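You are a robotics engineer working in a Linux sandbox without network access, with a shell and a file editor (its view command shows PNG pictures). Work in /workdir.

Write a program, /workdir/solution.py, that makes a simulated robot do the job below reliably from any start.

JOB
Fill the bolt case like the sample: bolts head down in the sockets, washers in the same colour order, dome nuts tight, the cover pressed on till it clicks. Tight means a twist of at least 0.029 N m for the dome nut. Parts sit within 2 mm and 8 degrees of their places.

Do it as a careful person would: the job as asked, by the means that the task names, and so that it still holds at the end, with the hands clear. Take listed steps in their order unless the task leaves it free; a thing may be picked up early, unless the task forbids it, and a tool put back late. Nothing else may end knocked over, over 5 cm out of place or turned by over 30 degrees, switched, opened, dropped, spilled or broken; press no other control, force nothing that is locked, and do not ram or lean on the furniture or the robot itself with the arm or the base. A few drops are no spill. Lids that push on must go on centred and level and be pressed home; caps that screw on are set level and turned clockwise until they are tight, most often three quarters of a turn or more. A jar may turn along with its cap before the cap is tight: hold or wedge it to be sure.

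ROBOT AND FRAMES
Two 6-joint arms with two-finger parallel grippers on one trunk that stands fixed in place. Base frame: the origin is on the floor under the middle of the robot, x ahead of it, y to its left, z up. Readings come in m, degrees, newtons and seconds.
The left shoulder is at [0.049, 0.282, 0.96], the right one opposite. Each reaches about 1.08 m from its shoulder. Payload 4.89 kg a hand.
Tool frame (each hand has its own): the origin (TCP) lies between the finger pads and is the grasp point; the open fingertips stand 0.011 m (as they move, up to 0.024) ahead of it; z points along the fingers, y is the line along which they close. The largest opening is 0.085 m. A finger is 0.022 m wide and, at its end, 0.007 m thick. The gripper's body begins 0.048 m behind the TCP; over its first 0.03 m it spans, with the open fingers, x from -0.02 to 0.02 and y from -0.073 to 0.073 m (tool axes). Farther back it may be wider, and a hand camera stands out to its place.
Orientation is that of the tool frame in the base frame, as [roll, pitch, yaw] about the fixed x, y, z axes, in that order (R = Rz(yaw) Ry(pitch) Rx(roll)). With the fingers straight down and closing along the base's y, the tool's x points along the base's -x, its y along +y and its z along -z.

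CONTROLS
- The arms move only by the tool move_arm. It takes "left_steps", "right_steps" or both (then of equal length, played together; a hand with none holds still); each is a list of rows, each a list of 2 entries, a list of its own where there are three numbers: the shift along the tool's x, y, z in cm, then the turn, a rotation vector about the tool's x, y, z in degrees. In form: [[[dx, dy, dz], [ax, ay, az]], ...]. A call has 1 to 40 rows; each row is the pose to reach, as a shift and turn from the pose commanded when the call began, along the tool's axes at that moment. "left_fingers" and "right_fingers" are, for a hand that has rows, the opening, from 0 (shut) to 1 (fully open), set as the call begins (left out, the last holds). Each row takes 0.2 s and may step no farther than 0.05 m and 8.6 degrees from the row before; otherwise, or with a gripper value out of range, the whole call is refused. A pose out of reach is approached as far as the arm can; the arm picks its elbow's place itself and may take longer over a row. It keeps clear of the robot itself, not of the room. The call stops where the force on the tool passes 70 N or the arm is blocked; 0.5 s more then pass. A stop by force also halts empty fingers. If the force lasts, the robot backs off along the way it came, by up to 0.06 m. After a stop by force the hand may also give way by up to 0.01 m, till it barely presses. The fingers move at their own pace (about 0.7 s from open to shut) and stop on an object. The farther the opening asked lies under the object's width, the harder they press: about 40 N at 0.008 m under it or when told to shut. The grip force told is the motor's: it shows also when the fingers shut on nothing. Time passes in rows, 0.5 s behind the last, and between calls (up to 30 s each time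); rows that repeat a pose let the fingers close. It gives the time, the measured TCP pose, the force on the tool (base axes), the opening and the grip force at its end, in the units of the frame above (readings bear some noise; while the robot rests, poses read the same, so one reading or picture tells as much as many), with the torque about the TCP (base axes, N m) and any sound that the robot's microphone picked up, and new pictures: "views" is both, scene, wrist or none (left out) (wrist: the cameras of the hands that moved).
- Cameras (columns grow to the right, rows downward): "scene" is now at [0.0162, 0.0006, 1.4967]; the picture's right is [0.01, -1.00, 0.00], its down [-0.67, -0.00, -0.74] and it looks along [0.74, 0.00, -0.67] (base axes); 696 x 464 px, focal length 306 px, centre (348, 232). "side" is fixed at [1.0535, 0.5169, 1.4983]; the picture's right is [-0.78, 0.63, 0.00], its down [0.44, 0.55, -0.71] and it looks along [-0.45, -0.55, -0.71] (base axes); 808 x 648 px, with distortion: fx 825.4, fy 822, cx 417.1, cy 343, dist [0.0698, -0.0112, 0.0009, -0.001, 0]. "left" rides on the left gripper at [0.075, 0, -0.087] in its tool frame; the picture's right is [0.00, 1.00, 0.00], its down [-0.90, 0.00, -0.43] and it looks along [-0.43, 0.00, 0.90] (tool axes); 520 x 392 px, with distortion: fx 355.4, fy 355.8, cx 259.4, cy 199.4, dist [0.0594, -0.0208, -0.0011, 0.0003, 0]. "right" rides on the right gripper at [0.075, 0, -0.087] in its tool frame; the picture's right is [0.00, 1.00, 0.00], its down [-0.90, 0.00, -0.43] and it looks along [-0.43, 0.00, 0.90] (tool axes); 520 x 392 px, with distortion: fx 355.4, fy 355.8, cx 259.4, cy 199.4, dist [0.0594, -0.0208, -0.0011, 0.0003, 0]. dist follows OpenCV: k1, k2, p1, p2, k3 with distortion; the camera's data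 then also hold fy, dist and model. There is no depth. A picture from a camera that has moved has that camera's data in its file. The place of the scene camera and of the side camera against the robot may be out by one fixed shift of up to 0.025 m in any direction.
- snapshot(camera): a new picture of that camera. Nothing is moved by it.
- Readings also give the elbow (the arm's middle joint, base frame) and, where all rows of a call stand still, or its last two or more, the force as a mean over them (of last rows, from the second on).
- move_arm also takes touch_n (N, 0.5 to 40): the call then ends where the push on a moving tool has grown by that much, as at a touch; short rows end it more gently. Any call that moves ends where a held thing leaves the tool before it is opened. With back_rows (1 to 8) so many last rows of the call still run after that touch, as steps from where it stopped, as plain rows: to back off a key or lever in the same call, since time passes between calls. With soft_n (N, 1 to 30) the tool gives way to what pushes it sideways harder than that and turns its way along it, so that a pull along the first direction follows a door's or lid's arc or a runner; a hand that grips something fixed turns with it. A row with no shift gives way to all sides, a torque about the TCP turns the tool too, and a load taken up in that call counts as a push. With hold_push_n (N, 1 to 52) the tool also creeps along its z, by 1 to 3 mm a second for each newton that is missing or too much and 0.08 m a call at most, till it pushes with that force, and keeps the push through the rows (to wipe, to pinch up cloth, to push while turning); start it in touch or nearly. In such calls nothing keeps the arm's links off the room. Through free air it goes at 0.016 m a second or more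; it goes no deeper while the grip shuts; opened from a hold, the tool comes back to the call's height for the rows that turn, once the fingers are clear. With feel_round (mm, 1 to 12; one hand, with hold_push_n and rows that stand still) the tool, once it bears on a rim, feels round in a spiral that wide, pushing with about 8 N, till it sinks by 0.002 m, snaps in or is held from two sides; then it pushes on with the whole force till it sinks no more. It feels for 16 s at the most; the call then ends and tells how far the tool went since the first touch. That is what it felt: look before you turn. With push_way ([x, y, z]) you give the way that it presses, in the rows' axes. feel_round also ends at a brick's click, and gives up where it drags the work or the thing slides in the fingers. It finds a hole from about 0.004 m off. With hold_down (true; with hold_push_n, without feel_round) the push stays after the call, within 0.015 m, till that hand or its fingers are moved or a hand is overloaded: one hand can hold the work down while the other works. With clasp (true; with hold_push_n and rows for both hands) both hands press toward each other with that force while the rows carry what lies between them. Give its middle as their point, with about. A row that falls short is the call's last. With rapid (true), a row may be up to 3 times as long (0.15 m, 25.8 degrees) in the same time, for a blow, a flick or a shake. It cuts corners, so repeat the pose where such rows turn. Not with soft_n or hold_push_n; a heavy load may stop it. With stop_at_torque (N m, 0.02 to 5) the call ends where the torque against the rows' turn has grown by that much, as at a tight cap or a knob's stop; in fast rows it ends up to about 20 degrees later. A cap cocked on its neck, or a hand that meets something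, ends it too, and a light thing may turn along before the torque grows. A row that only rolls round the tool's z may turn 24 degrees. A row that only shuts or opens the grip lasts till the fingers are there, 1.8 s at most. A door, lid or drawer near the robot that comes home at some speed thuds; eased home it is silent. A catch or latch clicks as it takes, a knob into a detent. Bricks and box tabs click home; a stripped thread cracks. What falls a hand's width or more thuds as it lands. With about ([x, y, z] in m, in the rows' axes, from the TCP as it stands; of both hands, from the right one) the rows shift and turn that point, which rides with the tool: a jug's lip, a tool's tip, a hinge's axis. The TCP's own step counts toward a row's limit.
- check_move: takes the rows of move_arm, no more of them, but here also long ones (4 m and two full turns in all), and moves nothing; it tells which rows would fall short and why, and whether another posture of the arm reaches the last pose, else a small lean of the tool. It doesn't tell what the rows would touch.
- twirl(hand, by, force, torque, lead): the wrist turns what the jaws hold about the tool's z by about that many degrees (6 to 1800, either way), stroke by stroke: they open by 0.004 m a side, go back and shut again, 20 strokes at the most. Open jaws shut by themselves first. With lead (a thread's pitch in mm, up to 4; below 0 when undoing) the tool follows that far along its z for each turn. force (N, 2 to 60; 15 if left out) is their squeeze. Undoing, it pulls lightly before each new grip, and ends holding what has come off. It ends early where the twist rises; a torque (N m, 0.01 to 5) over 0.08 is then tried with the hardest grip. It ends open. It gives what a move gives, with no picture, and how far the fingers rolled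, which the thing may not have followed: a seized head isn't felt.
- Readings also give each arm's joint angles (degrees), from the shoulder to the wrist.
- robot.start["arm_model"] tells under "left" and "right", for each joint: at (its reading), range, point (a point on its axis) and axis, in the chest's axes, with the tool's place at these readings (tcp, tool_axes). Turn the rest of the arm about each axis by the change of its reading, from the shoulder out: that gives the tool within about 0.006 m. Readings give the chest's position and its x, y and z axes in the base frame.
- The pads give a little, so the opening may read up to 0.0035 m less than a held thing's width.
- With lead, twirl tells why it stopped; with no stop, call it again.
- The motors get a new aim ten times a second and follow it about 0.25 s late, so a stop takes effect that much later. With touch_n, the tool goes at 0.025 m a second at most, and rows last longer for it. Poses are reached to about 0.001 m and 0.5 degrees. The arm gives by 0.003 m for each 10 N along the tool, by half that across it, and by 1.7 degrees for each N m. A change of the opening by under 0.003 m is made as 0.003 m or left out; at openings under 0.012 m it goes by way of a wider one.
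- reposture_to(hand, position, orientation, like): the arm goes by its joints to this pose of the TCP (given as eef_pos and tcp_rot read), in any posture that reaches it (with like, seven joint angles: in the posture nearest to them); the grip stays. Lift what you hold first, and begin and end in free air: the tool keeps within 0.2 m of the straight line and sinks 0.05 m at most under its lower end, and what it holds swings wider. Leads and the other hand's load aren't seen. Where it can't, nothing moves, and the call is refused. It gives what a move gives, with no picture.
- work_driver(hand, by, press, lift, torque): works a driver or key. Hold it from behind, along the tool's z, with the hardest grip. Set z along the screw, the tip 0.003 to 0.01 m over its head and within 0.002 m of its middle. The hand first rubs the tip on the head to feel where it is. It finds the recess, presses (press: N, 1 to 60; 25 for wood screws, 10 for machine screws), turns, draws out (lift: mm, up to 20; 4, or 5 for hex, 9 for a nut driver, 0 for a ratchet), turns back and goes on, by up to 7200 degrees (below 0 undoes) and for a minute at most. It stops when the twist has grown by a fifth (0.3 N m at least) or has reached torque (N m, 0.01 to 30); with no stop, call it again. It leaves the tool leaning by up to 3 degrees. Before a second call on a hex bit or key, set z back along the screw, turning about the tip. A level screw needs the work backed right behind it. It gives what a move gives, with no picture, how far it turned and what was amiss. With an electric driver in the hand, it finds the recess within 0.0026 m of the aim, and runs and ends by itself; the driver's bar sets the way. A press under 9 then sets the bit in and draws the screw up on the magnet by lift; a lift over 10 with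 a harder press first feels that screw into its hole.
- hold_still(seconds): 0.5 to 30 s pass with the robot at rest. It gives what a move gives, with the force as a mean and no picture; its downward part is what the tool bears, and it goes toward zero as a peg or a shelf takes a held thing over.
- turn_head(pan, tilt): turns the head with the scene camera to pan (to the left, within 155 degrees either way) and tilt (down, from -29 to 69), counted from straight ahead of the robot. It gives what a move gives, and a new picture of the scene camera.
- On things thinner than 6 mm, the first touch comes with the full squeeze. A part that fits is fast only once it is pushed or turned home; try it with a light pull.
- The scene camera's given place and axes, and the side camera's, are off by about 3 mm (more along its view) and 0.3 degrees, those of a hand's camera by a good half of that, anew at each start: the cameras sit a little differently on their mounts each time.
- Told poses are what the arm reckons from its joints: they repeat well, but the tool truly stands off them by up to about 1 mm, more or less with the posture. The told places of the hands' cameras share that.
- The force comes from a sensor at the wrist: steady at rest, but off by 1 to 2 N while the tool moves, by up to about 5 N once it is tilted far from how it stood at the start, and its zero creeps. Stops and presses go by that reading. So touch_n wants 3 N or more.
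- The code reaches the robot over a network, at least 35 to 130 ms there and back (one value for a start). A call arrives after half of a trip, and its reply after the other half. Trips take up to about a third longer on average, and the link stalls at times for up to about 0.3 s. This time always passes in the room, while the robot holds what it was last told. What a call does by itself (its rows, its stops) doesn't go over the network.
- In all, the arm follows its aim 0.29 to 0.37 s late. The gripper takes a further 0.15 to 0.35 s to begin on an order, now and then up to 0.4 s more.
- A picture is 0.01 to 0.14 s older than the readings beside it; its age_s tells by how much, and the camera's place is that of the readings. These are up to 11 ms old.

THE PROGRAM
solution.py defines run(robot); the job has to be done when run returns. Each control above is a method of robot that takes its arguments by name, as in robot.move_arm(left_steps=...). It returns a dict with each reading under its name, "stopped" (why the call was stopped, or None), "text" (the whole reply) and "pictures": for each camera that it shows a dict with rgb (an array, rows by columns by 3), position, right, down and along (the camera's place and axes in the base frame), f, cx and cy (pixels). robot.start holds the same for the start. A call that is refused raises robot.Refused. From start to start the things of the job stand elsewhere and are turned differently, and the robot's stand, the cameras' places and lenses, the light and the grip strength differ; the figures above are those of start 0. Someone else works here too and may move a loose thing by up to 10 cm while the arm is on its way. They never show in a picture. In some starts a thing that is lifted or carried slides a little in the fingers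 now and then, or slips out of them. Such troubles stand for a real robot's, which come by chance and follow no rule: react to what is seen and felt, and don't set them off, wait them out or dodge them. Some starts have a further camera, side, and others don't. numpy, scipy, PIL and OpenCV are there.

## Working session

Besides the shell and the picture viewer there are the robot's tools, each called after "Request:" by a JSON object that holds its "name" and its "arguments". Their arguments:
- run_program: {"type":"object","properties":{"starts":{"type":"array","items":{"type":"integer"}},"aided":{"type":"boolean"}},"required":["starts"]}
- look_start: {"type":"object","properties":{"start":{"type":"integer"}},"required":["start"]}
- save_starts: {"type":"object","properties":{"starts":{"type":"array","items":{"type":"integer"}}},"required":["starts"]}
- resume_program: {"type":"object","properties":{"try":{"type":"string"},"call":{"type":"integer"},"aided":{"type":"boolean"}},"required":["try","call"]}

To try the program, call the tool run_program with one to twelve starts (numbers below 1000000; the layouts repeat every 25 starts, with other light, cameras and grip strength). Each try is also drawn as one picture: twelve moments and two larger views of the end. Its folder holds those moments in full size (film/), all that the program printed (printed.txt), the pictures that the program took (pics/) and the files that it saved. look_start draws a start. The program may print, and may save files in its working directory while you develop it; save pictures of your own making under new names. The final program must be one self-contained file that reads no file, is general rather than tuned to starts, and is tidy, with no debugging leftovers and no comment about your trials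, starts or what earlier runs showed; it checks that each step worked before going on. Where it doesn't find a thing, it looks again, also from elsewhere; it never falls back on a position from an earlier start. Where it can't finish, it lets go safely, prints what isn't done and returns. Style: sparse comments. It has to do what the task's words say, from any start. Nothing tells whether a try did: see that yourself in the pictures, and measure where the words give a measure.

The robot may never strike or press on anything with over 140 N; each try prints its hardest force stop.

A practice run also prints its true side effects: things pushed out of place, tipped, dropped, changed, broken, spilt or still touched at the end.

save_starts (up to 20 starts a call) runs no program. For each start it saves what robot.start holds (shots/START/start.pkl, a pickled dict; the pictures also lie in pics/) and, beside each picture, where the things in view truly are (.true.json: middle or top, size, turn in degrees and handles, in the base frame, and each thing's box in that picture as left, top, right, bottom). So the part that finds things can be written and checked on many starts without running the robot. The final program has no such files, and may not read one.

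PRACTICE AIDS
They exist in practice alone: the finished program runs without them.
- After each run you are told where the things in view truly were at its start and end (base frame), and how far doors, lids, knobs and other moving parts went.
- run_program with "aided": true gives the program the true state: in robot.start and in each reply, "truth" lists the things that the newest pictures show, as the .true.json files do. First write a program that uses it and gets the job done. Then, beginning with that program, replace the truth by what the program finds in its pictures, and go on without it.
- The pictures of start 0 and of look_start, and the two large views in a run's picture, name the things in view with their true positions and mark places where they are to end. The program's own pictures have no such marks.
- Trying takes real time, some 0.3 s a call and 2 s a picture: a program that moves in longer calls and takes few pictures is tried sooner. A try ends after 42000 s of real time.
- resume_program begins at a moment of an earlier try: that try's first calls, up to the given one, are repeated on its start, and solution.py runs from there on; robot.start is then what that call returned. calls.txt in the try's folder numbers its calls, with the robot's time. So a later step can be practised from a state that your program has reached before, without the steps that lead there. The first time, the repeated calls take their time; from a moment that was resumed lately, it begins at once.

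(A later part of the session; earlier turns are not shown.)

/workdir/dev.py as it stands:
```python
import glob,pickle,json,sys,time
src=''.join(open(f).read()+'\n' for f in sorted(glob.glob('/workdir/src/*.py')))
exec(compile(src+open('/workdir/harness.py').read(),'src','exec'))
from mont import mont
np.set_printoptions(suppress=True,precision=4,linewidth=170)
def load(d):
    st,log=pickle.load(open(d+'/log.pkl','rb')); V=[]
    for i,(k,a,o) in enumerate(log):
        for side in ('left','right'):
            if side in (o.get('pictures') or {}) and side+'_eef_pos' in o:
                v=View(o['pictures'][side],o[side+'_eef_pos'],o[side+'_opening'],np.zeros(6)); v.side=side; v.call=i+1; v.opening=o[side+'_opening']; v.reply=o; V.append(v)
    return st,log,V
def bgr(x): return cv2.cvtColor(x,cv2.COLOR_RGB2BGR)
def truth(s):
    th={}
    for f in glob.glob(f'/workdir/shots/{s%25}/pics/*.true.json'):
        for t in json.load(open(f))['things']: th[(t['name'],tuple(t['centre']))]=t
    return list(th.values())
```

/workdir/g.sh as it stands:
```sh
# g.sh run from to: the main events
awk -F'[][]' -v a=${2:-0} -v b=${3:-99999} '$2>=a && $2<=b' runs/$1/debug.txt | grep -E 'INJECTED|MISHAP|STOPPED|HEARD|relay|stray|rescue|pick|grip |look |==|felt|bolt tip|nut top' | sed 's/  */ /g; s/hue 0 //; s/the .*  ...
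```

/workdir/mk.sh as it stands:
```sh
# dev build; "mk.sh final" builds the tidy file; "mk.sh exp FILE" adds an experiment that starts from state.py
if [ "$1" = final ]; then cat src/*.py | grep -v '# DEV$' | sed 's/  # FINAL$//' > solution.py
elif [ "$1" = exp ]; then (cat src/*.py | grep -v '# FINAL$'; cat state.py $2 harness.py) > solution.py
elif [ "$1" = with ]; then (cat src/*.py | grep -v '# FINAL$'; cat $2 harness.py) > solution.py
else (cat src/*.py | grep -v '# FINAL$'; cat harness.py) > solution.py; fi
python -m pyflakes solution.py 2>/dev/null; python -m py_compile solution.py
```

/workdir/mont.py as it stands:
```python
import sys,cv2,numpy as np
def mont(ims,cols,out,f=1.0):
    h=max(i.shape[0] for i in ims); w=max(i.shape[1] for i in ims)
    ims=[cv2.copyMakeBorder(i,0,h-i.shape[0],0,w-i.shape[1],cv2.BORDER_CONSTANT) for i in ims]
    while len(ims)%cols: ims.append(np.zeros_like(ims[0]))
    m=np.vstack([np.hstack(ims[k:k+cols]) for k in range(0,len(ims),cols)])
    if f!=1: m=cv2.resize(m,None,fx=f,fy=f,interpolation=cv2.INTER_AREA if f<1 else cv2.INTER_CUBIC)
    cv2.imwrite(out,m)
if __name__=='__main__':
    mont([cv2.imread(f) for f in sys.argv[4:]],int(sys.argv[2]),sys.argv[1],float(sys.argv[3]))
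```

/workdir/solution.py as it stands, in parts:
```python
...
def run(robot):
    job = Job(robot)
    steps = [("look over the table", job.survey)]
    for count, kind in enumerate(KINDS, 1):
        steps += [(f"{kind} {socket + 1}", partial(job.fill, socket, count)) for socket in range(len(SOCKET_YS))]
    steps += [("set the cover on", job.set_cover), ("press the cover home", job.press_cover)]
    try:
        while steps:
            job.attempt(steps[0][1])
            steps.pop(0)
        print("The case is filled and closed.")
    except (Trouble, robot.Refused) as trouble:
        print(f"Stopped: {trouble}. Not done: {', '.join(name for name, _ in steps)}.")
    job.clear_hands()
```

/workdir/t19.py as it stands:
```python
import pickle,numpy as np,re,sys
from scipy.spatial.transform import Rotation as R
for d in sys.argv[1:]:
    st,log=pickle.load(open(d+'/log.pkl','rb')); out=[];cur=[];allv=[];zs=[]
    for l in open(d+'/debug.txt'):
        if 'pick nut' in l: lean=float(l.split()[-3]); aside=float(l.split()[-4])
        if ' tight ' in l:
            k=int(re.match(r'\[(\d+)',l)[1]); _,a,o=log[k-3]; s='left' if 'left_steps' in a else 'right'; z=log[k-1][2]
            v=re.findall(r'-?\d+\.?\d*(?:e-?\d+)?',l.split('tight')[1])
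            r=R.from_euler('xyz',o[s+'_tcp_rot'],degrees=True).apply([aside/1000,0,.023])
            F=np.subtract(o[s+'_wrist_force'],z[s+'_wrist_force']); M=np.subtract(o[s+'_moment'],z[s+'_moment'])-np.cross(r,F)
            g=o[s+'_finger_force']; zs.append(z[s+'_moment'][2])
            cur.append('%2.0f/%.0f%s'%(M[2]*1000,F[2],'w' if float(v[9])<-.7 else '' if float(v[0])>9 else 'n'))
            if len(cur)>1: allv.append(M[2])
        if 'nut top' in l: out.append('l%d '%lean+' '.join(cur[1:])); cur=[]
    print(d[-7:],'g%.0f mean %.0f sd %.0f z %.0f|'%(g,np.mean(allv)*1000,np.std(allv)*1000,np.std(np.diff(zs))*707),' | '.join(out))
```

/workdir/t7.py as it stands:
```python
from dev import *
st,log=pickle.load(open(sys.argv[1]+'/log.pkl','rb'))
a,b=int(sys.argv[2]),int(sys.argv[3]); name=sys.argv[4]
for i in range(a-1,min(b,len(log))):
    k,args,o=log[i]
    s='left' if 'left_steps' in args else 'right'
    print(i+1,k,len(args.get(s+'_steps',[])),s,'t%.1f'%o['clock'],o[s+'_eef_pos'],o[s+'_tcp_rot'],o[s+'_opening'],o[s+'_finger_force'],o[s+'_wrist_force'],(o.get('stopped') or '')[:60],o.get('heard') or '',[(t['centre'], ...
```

View /workdir/v/a.png

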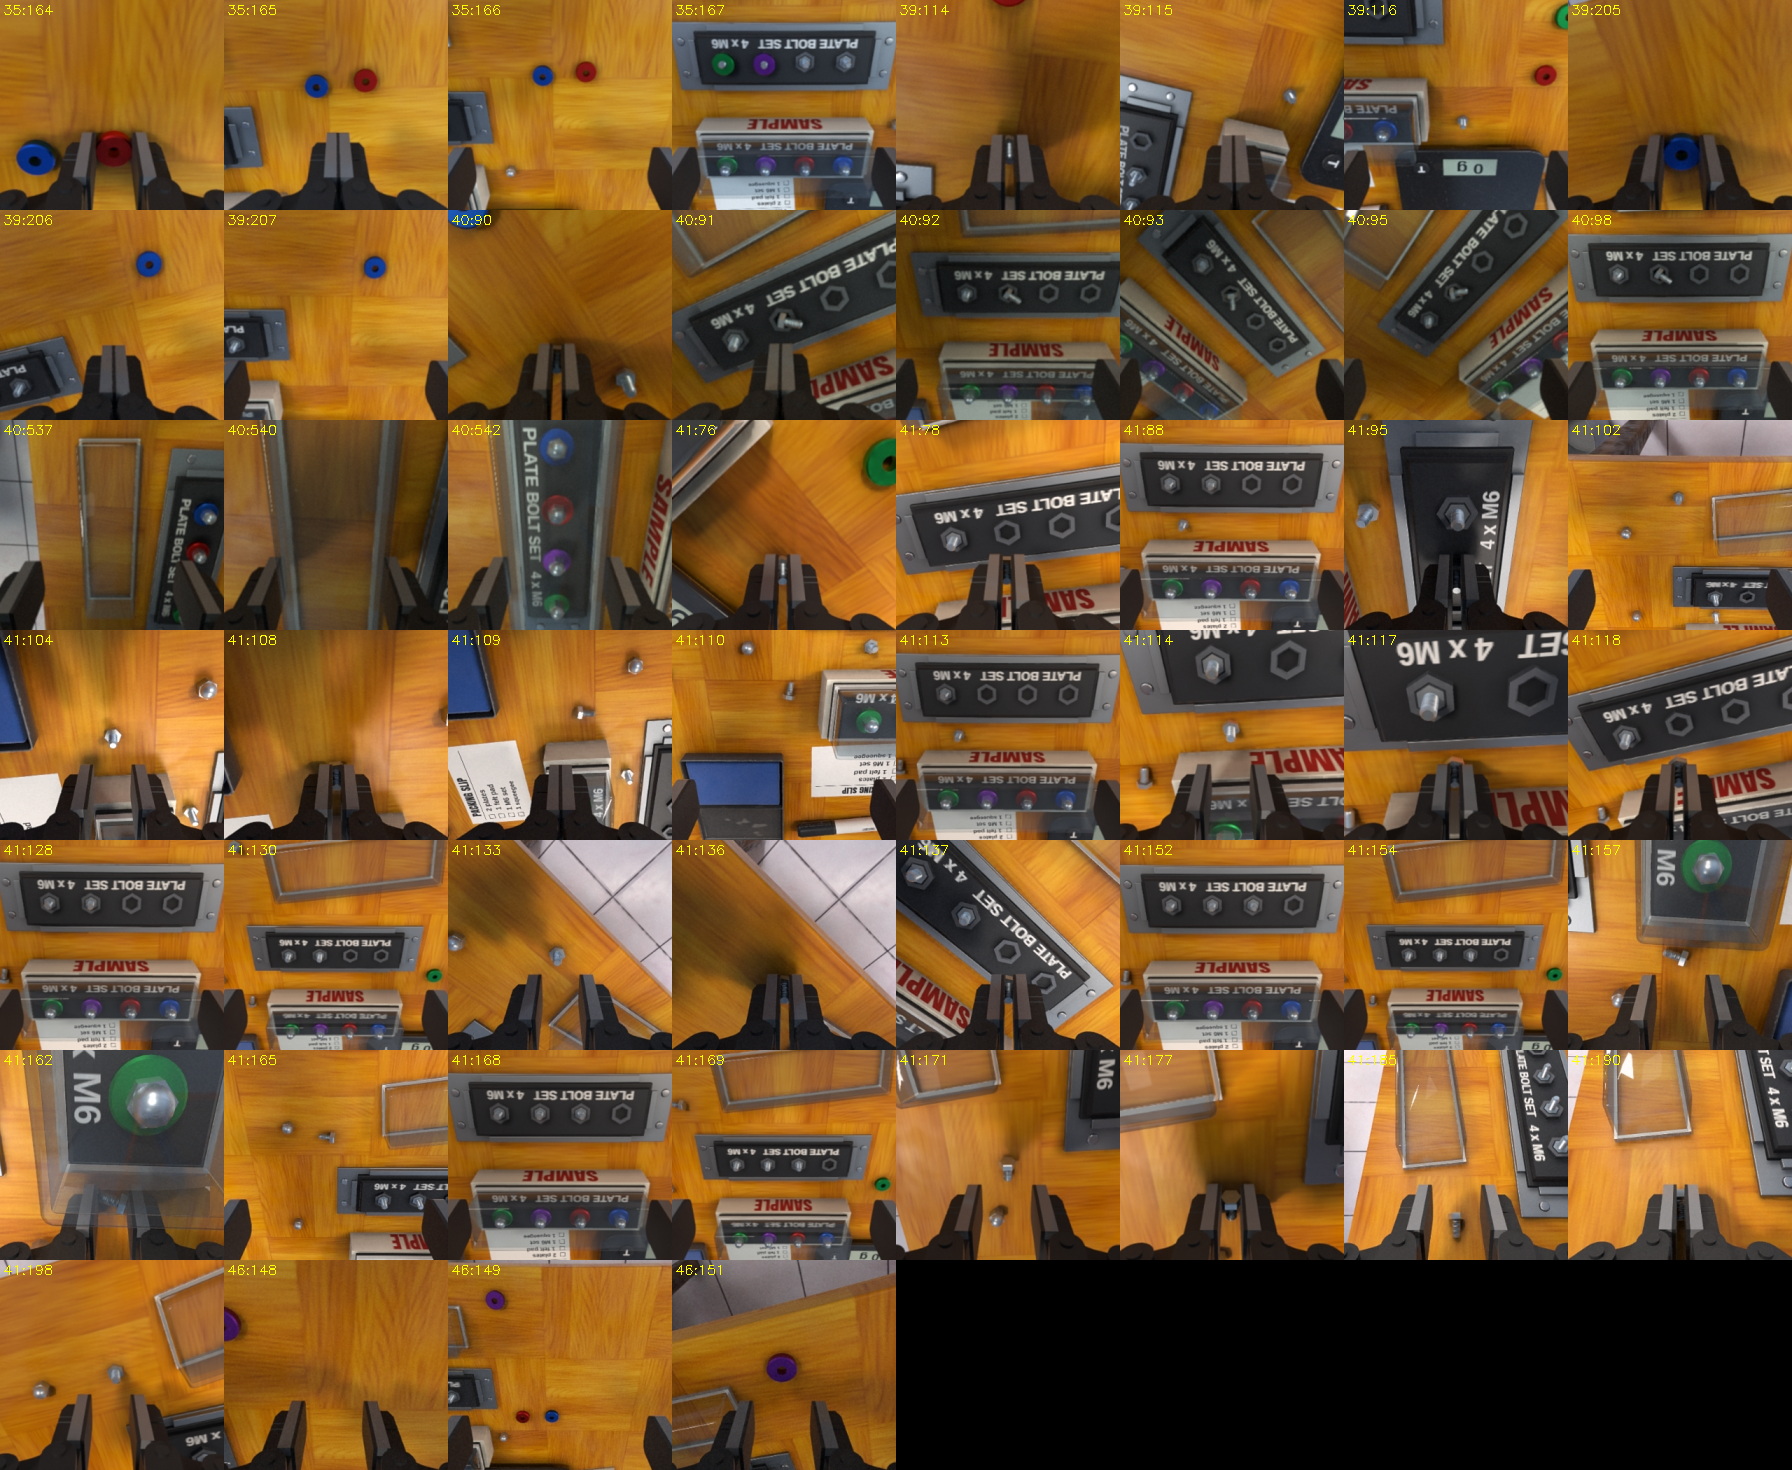

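```bash
cd /workdir && sed -n 60,86p runs/035_start41/calls.txt | awk '{printf "%s:%.1f ", $1,$2-p; p=$2}'; echo; tail -52 runs/035_start40/calls.txt | awk '{printf "%s:%.1f ", $1,$2-p; p=$2}'; python - <<'E'
import cv2,glob,numpy as np
from mont import mont
ims=[]
for f in sorted(glob.glob('runs/035_start40/pics/*.png'))[-7:]:
    im=cv2.imread(f); cv2.putText(im,f.split('/')[-1],(3,14),0,0.45,(0,255,255),1); ims.append(im)
ims=[ims[i] for i in (2,3,5,6)]
for n in ('088','128'):
    f=glob.glob('runs/035_start41/pics/%s*.png'%n)[0]
    ims.append(cv2.resize(cv2.imread(f)[85:183,140:270],(520,392),interpolation=cv2.INTER_CUBIC))
mont(ims,2,'v/a.png',1)
E
```

```text
60:204.8 61:2.2 62:1.4 63:2.3 64:2.2 65:12.1 66:4.7 67:0.8 68:2.5 69:2.2 70:2.2 71:4.3 72:2.2 73:2.5 74:2.0 75:1.3 76:2.4 77:28.4 78:3.4 79:2.6 80:2.1 81:1.6 82:3.8 83:16.1 84:3.8 85:2.7 86:3.3 
492:1363.7 493:1.1 494:0.9 495:1.1 496:2.0 497:0.9 498:1.0 499:1.1 500:1.0 501:1.0 502:2.0 503:0.9 504:0.9 505:1.1 506:0.9 507:1.1 508:1.8 509:0.9 510:0.9 511:1.1 512:0.9 513:1.2 514:2.0 515:1.0 516:0.9 517:1.1 518:1.9 519:0.9 520:2.9 521:2.3 522:2.3 523:2.1 524:1.3 525:2.2 526:15.5 527:2.7 528:2.1 529:2.9 530:2.1 531:1.1 532:0.9 533:1.1 534:3.1 535:2.2 536:1.3 537:5.5 538:3.9 539:3.1 540:3.3 541:2.3 542:1.7 543:4.3 
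```

View /workdir/v/a.png

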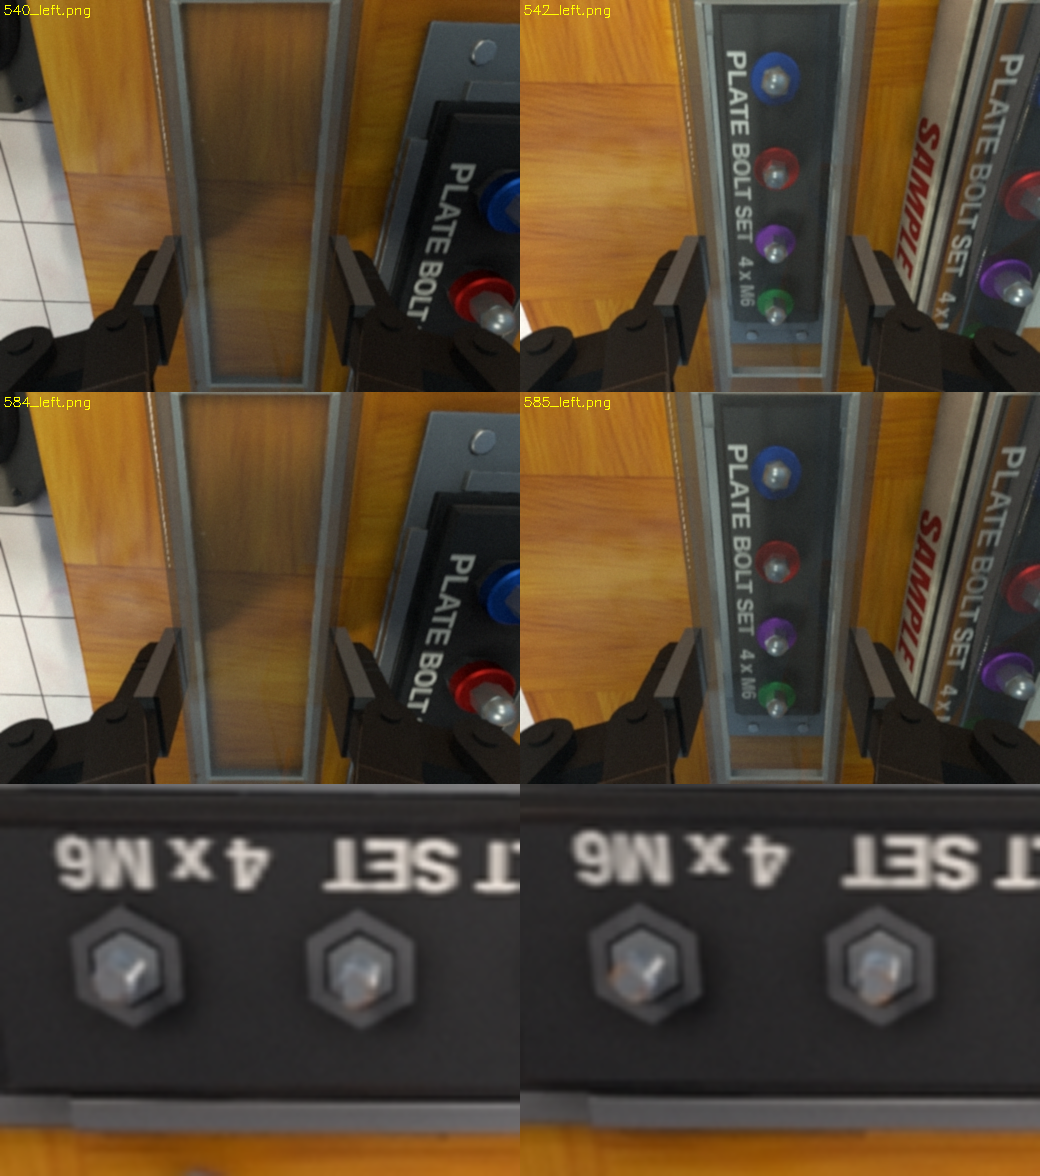

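```bash
cd /workdir && cp solution.py final_035.py && sh mk.sh && sed -i 's/^            job.attempt(steps\[0\]\[1\])/            if steps[0][0]=="bolt 3": return\n            job.attempt(steps[0][1])/' solution.py && grep -n 'bolt 3' solution.py
```

```text
1619:            if steps[0][0]=="bolt 3": return
```

Request:
{"name": "run_program", "arguments": {"starts": [41], "aided": true}}

```text
start 41: the program ran to its end; ended at 216 s after 71 calls; force stops 0; side effects: sets bolt0 is still touched; picture: runs/036_start41/film.png
truly, at the start (base frame, m): short plate bolt middle [0.911, 0.19, 0.808], turned -94.0 degrees; blue trim washer middle [0.828, 0.235, 0.803], turned 81.0 degrees; short plate bolt middle [0.896, 0.316, 0.808], turned -26.0 degrees; red trim washer middle [0.771, 0.398, 0.803], turned 50.0 degrees; short plate bolt middle [0.847, -0.006, 0.808], turned 161.0 degrees; purple trim washer middle [0.68, 0.271, 0.803], turned 20.0 degrees; short plate bolt middle [0.906, -0.081, 0.808], turned 97.0 degrees; green trim washer middle [0.84, 0.179, 0.803], turned -135.0 degrees; dome nut middle [0.792, 0.245, 0.806], turned 65.0 degrees; dome nut middle [0.848, -0.111, 0.806], turned 4.0 degrees; dome nut middle [0.719, -0.111, 0.806], turned -50.0 degrees; dome nut middle [0.869, -0.19, 0.806], turned 21.0 degrees; clear case cover middle [0.694, 0.063, 0.817], turned -83.0 degrees; bolt case tray middle [0.8, 0.045, 0.81], turned -90.0 degrees; finished sample middle [0.895, 0.045, 0.834], turned -90.0 degrees
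truly, at the end (base frame, m): short plate bolt middle [0.8, 0.026, 0.821], turned -151.0 degrees; blue trim washer middle [0.828, 0.235, 0.803], turned 81.0 degrees; short plate bolt middle [0.8, -0.012, 0.821], turned -31.0 degrees; red trim washer middle [0.771, 0.398, 0.803], turned 50.0 degrees; short plate bolt middle [0.847, -0.006, 0.808], turned 161.0 degrees; purple trim washer middle [0.68, 0.271, 0.803], turned 20.0 degrees; short plate bolt middle [0.906, -0.081, 0.808], turned 97.0 degrees; green trim washer middle [0.84, 0.179, 0.803], turned -135.0 degrees; dome nut middle [0.792, 0.245, 0.806], turned 65.0 degrees; dome nut middle [0.848, -0.111, 0.806], turned 4.0 degrees; dome nut middle [0.679, -0.199, 0.806], turned -28.0 degrees; dome nut middle [0.869, -0.19, 0.806], turned 21.0 degrees; clear case cover middle [0.694, 0.063, 0.817], turned -83.0 degrees; bolt case tray middle [0.8, 0.045, 0.81], turned -90.0 degrees; finished sample middle [0.895, 0.045, 0.834], turned -90.0 degrees; packing slip middle [0.985, 0.005, 0.8], turned -87.0 degrees
truly, parts that move: parcel scale tare button slides from 0 (shut) to 2 (open) mm: -0 at the start, -0 to -0 on the way, -0 at the end
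```

```bash
cd /workdir && python t7.py runs/036_start41 58 71 nothing | cut -c1-170; cat > solution.py <<'E'
def run(robot):
    s=robot.start
    print({k:v for k,v in s.items() if k in('clock','stopped','heard') or k.startswith('left_') and 'joint' not in k})
    print([(t['centre'],t['tilt']) for t in s.get('truth') or [] if 'plate bolt' in t['name']])
E
```

```text
58 move_arm 1 left t190.2 [0.9115, 0.1904, 0.8634] [179.9, 0.1, -132.3] 0.0199 0.2 [-0.3, -0.8, 0.1]   []
59 move_arm 10 left t192.8 [0.9115, 0.1905, 0.8289] [179.9, 0.1, -132.4] 0.0199 0.0 [-0.2, -0.2, 0.3]   []
60 move_arm 5 left t195.1 [0.9115, 0.1905, 0.8289] [179.9, 0.1, -132.4] 0.0055 41.8 [-0.8, -0.4, 0.2]   []
61 move_arm 16 left t198.9 [0.8, 0.0258, 0.8862] [179.9, 0.2, 169.6] 0.0055 41.4 [-0.8, -0.2, -0.1]   []
62 move_arm 8 left t201.2 [0.7997, 0.0257, 0.8557] [179.9, 0.2, 169.6] 0.0055 42.1 [-0.6, -0.5, 0.2]   []
63 move_arm 2 left t202.2 [0.8008, 0.0259, 0.8499] [179.9, 0.2, 169.6] 0.0055 42.6 [-0.5, 0.0, 0.1]   []
64 move_arm 1 left t203.1 [0.8009, 0.0258, 0.8557] [-179.9, -0.1, 169.6] 0.0055 43.1 [-0.9, -0.3, -0.5]   []
65 move_arm 2 left t204.1 [0.8005, 0.0257, 0.8501] [-179.9, -0.2, 169.6] 0.0055 42.3 [-0.1, -0.3, 0.1]   []
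66 move_arm 17 left t206.8 [0.8006, 0.0259, 0.8418] [-179.9, -0.2, 169.6] 0.0055 42.7 [-0.3, -0.2, 0.6] stopped in row 11 (left hand): the force on the tool changed  []
67 move_arm 5 left t208.9 [0.8006, 0.0259, 0.8418] [-179.9, -0.2, 169.6] 0.0141 0.1 [-0.5, -0.1, 0.5]   []
68 move_arm 2 left t209.9 [0.8005, 0.0258, 0.857] [-179.9, -0.2, 169.6] 0.0141 0.0 [-0.3, -0.3, -1.1]   []
69 move_arm 8 left t212.2 [0.7983, 0.0226, 0.8702] [179.9, 0.4, 160.9] 0.0 36.8 [-0.7, -0.4, -0.2]   []
70 move_arm 4 left t213.6 [0.7984, 0.0228, 0.8599] [179.9, 0.4, 160.9] 0.0 36.3 [0.2, -0.2, 0.7]   []
71 move_arm 14 left t216.4 [0.7986, 0.0228, 0.8524] [179.9, 0.4, 160.9] 0.0 36.3 [0.1, 0.0, 0.7] stopped in row 11 (left hand): the force on the tool changed  []
```

Request:
{"name": "resume_program", "arguments": {"try": "035_start41", "call": 75, "aided": true}}

```text
start 41: the program ran to its end; ended at 250 s after 0 calls; force stops 0; side effects: none; picture: runs/037_start41/film.png
truly, at the start (base frame, m): short plate bolt middle [0.911, 0.19, 0.808], turned -94.0 degrees; blue trim washer middle [0.828, 0.235, 0.803], turned 81.0 degrees; short plate bolt middle [0.896, 0.316, 0.808], turned -26.0 degrees; red trim washer middle [0.771, 0.398, 0.803], turned 50.0 degrees; short plate bolt middle [0.847, -0.006, 0.808], turned 161.0 degrees; purple trim washer middle [0.68, 0.271, 0.803], turned 20.0 degrees; short plate bolt middle [0.906, -0.081, 0.808], turned 97.0 degrees; green trim washer middle [0.84, 0.179, 0.803], turned -135.0 degrees; dome nut middle [0.792, 0.245, 0.806], turned 65.0 degrees; dome nut middle [0.848, -0.111, 0.806], turned 4.0 degrees; dome nut middle [0.719, -0.111, 0.806], turned -50.0 degrees; dome nut middle [0.869, -0.19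, 0.806], turned 21.0 degrees; clear case cover middle [0.694, 0.063, 0.817], turned -83.0 degrees; bolt case tray middle [0.8, 0.045, 0.81], turned -90.0 degrees; finished sample middle [0.895, 0.045, 0.834], turned -90.0 degrees
truly, at the end (base frame, m): short plate bolt middle [0.679, -0.056, 0.808], turned 150.0 degrees; blue trim washer middle [0.828, 0.235, 0.803], turned 81.0 degrees; short plate bolt middle [0.8, -0.012, 0.821], turned -30.0 degrees; red trim washer middle [0.771, 0.398, 0.803], turned 50.0 degrees; short plate bolt middle [0.847, -0.006, 0.808], turned 161.0 degrees; purple trim washer middle [0.68, 0.271, 0.803], turned 20.0 degrees; short plate bolt middle [0.906, -0.081, 0.808], turned 97.0 degrees; green trim washer middle [0.84, 0.179, 0.803], turned -135.0 degrees; dome nut middle [0.792, 0.245, 0.806], turned 65.0 degrees; dome nut middle [0.848, -0.111, 0.806], turned 4.0 degrees; dome nut middle [0.719, -0.111, 0.806], turned -50.0 degrees; dome nut middle [0.869, -0.19, 0.806], turned 21.0 degrees; clear case cover middle [0.694, 0.063, 0.817], turned -83.0 degrees; bolt case tray middle [0.8, 0.045, 0.81], turned -90.0 degrees; finished sample middle [0.895, 0.045, 0.834], turned -90.0 degrees; packing slip middle [0.985, 0.005, 0.8], turned -87.0 degrees
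truly, parts that move: parcel scale tare button slides from 0 (shut) to 2 (open) mm: -0 at the start, -0 to -0 on the way, -0 at the end
{'stopped': None, 'clock': 249.7, 'left_eef_pos': [0.5402, 0.4197, 1.0605], 'left_tcp_rot': [180.0, -0.3, -179.9], 'left_wrist_force': [-0.8, -0.2, 0.3], 'left_moment': [0.03, -0.11, 0.01], 'left_opening': 0.0851, 'left_finger_force': 0.1, 'left_elbow': [0.0422, 0.407, 1.3841]}
[([0.679, -0.056, 0.808], 0), ([0.8, -0.012, 0.821], 0), ([0.847, -0.006, 0.808], 0), ([0.906, -0.081, 0.808], 0)]
```

```bash
cd /workdir && sed -n 36,70p runs/035_start41/calls.txt | awk '{printf "%s:%.1f ", $1,$2-p; p=$2}'; echo;  sed -n 36,71p runs/036_start41/calls.txt | awk '{printf "%s:%.1f ", $1,$2-p; p=$2}'; echo; ls runs/035_start41/pics | grep png | awk -F_ '$1>40 && $1<100' | tr '\n' ' '; echo; ls runs/036_start41/pics | grep png | awk -F_ '$1>40 && $1<100' | tr '\n' ' '; sh g.sh 036_start41 | cut -c1-110
```

```text
36:150.5 37:3.8 38:1.5 39:2.6 40:2.3 41:4.2 42:2.3 43:1.0 44:2.9 45:2.0 46:1.1 47:2.0 48:1.4 49:3.0 50:2.2 51:3.3 52:1.2 53:2.6 54:2.3 55:3.8 56:2.3 57:1.0 58:2.4 59:2.0 60:1.1 61:2.2 62:1.4 63:2.3 64:2.2 65:12.1 66:4.7 67:0.8 68:2.5 69:2.2 70:2.2 
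36:147.7 37:3.7 38:1.5 39:2.7 40:2.2 41:4.2 42:2.3 43:1.0 44:0.9 45:1.0 46:0.9 47:1.0 48:0.8 49:1.0 50:2.9 51:2.1 52:1.0 53:2.0 54:1.5 55:2.8 56:2.2 57:3.3 58:1.5 59:2.6 60:2.3 61:3.8 62:2.3 63:1.0 64:0.9 65:1.0 66:2.7 67:2.1 68:1.0 69:2.3 70:1.4 71:2.8 
045_right.png 046_right.png 048_right.png 052_left.png 053_left.png 054_left.png 056_left.png 059_left.png 061_left.png 072_left.png 073_left.png 076_left.png 078_left.png 088_left.png 095_right.png 
045_right.png 046_right.png 048_right.png 052_left.png 053_left.png 054_left.png 056_left.png 060_left.png 061_left.png 079_left.png 080_left.png 084_left.png 085_left.png [0] == look over the table 0
[35] == bolt 1 146.4
[36] pick bolt [896.6 315.7 798.3] yaw 24 sh 0.87 b 0.40 left 2.003 0 0 -20.6 -15.23
[37] look bolt [895.5 316.2 799.4] yaw 34 sh 0.77 b 0.33
[40] grip 5.5 42.4 [ 0.2104 0.0187 -0.7155] bolt(896,316,808 y-26 t0)
[55] bolt tip 11.88 bolt(800,-12,821 y-31 t0)
[55] == bolt 2 183.2
[56] pick bolt [911. 189.1 798.3] yaw 33 sh 0.87 b 0.48 left 4.893 0 0 47.6 -15.23
[57] look bolt [910.9 190.5 799.4] yaw 28 sh 0.78 b 0.33
[60] grip 5.5 41.8 [ 0.6297 -0.0496 -0.5155] bolt(911,190,808 y-94 t0)
[71] bolt tip 11.7 bolt(800,26,821 y-151 t0)
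[71] == bolt 3 216.4
```

Request:
{"name": "resume_program", "arguments": {"try": "035_start41", "call": 63, "aided": true}}

```text
start 41: the program ran to its end; ended at 211 s after 0 calls; force stops 0; side effects: sets bolt0 is still touched; sets bolt0 does not stay where it was left; picture: runs/038_start41/film.png
truly, at the start (base frame, m): short plate bolt middle [0.911, 0.19, 0.808], turned -94.0 degrees; blue trim washer middle [0.828, 0.235, 0.803], turned 81.0 degrees; short plate bolt middle [0.896, 0.316, 0.808], turned -26.0 degrees; red trim washer middle [0.771, 0.398, 0.803], turned 50.0 degrees; short plate bolt middle [0.847, -0.006, 0.808], turned 161.0 degrees; purple trim washer middle [0.68, 0.271, 0.803], turned 20.0 degrees; short plate bolt middle [0.906, -0.081, 0.808], turned 97.0 degrees; green trim washer middle [0.84, 0.179, 0.803], turned -135.0 degrees; dome nut middle [0.792, 0.245, 0.806], turned 65.0 degrees; dome nut middle [0.848, -0.111, 0.806], turned 4.0 degrees; dome nut middle [0.719, -0.111, 0.806], turned -50.0 degrees; dome nut middle [0.869, -0.19, 0.806], turned 21.0 degrees; clear case cover middle [0.694, 0.063, 0.817], turned -83.0 degrees; bolt case tray middle [0.8, 0.045, 0.81], turned -90.0 degrees; finished sample middle [0.895, 0.045, 0.834], turned -90.0 degrees
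truly, at the end (base frame, m): short plate bolt middle [0.8, 0.026, 0.824], turned -134.0 degrees; blue trim washer middle [0.828, 0.235, 0.803], turned 81.0 degrees; short plate bolt middle [0.8, -0.012, 0.821], turned -30.0 degrees; red trim washer middle [0.771, 0.398, 0.803], turned 50.0 degrees; short plate bolt middle [0.847, -0.006, 0.808], turned 161.0 degrees; purple trim washer middle [0.68, 0.271, 0.803], turned 20.0 degrees; short plate bolt middle [0.906, -0.081, 0.808], turned 97.0 degrees; green trim washer middle [0.84, 0.179, 0.803], turned -135.0 degrees; dome nut middle [0.792, 0.245, 0.806], turned 65.0 degrees; dome nut middle [0.848, -0.111, 0.806], turned 4.0 degrees; dome nut middle [0.719, -0.111, 0.806], turned -50.0 degrees; dome nut middle [0.869, -0.19, 0.806], turned 21.0 degrees; clear case cover middle [0.694, 0.063, 0.817], turned -83.0 degrees; bolt case tray middle [0.8, 0.045, 0.81], turned -90.0 degrees; finished sample middle [0.895, 0.045, 0.834], turned -90.0 degrees; packing slip middle [0.985, 0.005, 0.8], turned -87.0 degrees
truly, parts that move: parcel scale tare button slides from 0 (shut) to 2 (open) mm: -0 at the start, -0 to -0 on the way, -0 at the end
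{'stopped': "stopped in row 9 (left hand): the force on the tool changed by as much as was asked; the commanded pose now lies on the row's line, as far along as the tool got", 'clock': 210.7, 'left_eef_pos': [0.7986, 0.0226, 0.8551], 'left_tcp_rot': [180.0, 0.2, 161.2], 'left_wrist_force': [0.0, 0.0, 0.9], 'left_moment': [0.03, 0.05, 0.03], 'left_opening': 0.0, 'left_finger_force': 35.9, 'left_elbow': [0.3882, 0.299, 1.2021]}
[([0.8, 0.026, 0.824], 0), ([0.8, -0.012, 0.821], 0), ([0.847, -0.006, 0.808], 0), ([0.906, -0.081, 0.808], 0)]
```

```bash
cd /workdir && sh mk.sh final && cmp solution.py final_035.py && echo same; cat t6.py | head -20; python t6.py runs/034_start* 2>&1 | cut -c1-150 | tail -12; python t19.py runs/034_start* 2>&1 | cut -c1-150 | tail -10
```

```text
same
import re,sys
for d in sys.argv[1:]:
    print(d); tot=None
    for l in open(d+'/debug.txt'):
        b=re.search(r'bolt\(\S+ y(-?\d+) t(\d+)',l); n=re.search(r'nut\(\S+ y(-?\d+) t(\d+)',l); w=re.search(r'wash\(\S+ y(-?\d+) t(\d+)',l)
        if 'pick nut' in l: lean=l.split()[-3]; off=None
        if not(n and (b or w)): continue
        if b and w: off=int(w[1])-int(b[1])
        if b: by=int(b[1])
        else: by=int(w[1])-(off or 0)
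        rel=int(n[1])-by
        if ' touch ' in l: tot=0; last=rel; out=[]
        elif 'stroke' in l: tot+=(last-rel+60)%360-60; last=rel
        elif 'tight' in l:
            tot+=(last-rel+120)%360-120; last=rel; v=re.findall(r'-?\d+\.?\d*(?:e-?\d+)?',l.split('tight')[1])
            out.append('%d(s%.0f %.1f>%.1f%s)'%(tot,float(v[0]),float(v[6]),float(v[9]),' t'+n[2] if int(n[2])>2 else '')); g=v[2]
        elif 'nut top' in l: tot+=(last-rel+120)%360-120; print('  ',tot,'lean',lean,'grip',g,'bolt',(by%60)-30,' '.join(out))
   1830 lean 0 grip 35.8 bolt -5 1758(s10 1.5>0.8) 1814(s15 1.0>0.4) 1830(s10 1.6>0.5) 1830(s12 1.2>0.6)
   1829 lean 0 grip 35.9 bolt -3 1757(s-3 1.5>0.9) 1821(s19 1.3>0.8) 1829(s11 1.6>1.0) 1829(s20 1.3>0.2)
runs/034_start20
   1825 lean 20 grip 40.2 bolt -4 1754(s4 1.8>1.1) 1816(s18 1.9>1.2) 1825(s8 1.8>1.1) 1825(s23 1.8>1.5) 1826(s17 1.7>1.3)
   1826 lean 15 grip 40.6 bolt -3 1757(s9 1.9>0.9) 1812(s15 1.2>0.4) 1825(s2 1.7>1.1) 1825(s23 1.3>0.8) 1826(s20 1.5>1.2)
   1825 lean 30 grip 30.6 bolt -4 1763(s4 1.5>0.6) 1819(s17 1.8>0.5) 1823(s13 1.8>-0.1) 1825(s20 1.9>4.9)
   1827 lean 0 grip 41 bolt -3 1756(s-0 1.6>1.3) 1818(s17 1.8>1.4) 1827(s10 1.5>0.6) 1827(s20 0.8>0.4)
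runs/034_start21
   1827 lean 20 grip 34.1 bolt -3 1756(s3 1.3>0.6) 1816(s18 1.4>1.1) 1825(s8 1.5>1.1) 1826(s21 1.6>1.0) 1826(s19 1.4>1.0) 1827(s15 1.9>1.1) 1827(s21 1
   1826 lean 15 grip 33.9 bolt -4 1759(s8 1.6>0.7) 1814(s13 1.8>1.1) 1825(s8 1.0>0.4) 1826(s17 1.5>1.0) 1826(s19 1.0>0.5)
   1833 lean 5 grip 33.8 bolt -2 1757(s9 1.2>0.7) 1812(s14 1.8>-0.0) 1832(s-2 1.2>-0.2) 1833(s19 1.4>0.2) 1833(s19 1.9>0.1)
   1828 lean 0 grip 34 bolt -3 1757(s-8 1.9>1.2) 1821(s20 1.6>0.8) 1827(s13 1.6>1.1) 1828(s19 1.5>0.9)
Traceback (most recent call last):
  File "/workdir/t19.py", line 16, in <module>
    print(d[-7:],'g%.0f mean %.0f sd %.0f z %.0f|'%(g,np.mean(allv)*1000,np.std(allv)*1000,np.std(np.diff(zs))*707),' | '.join(out))
                                                    ^
NameError: name 'g' is not defined
```

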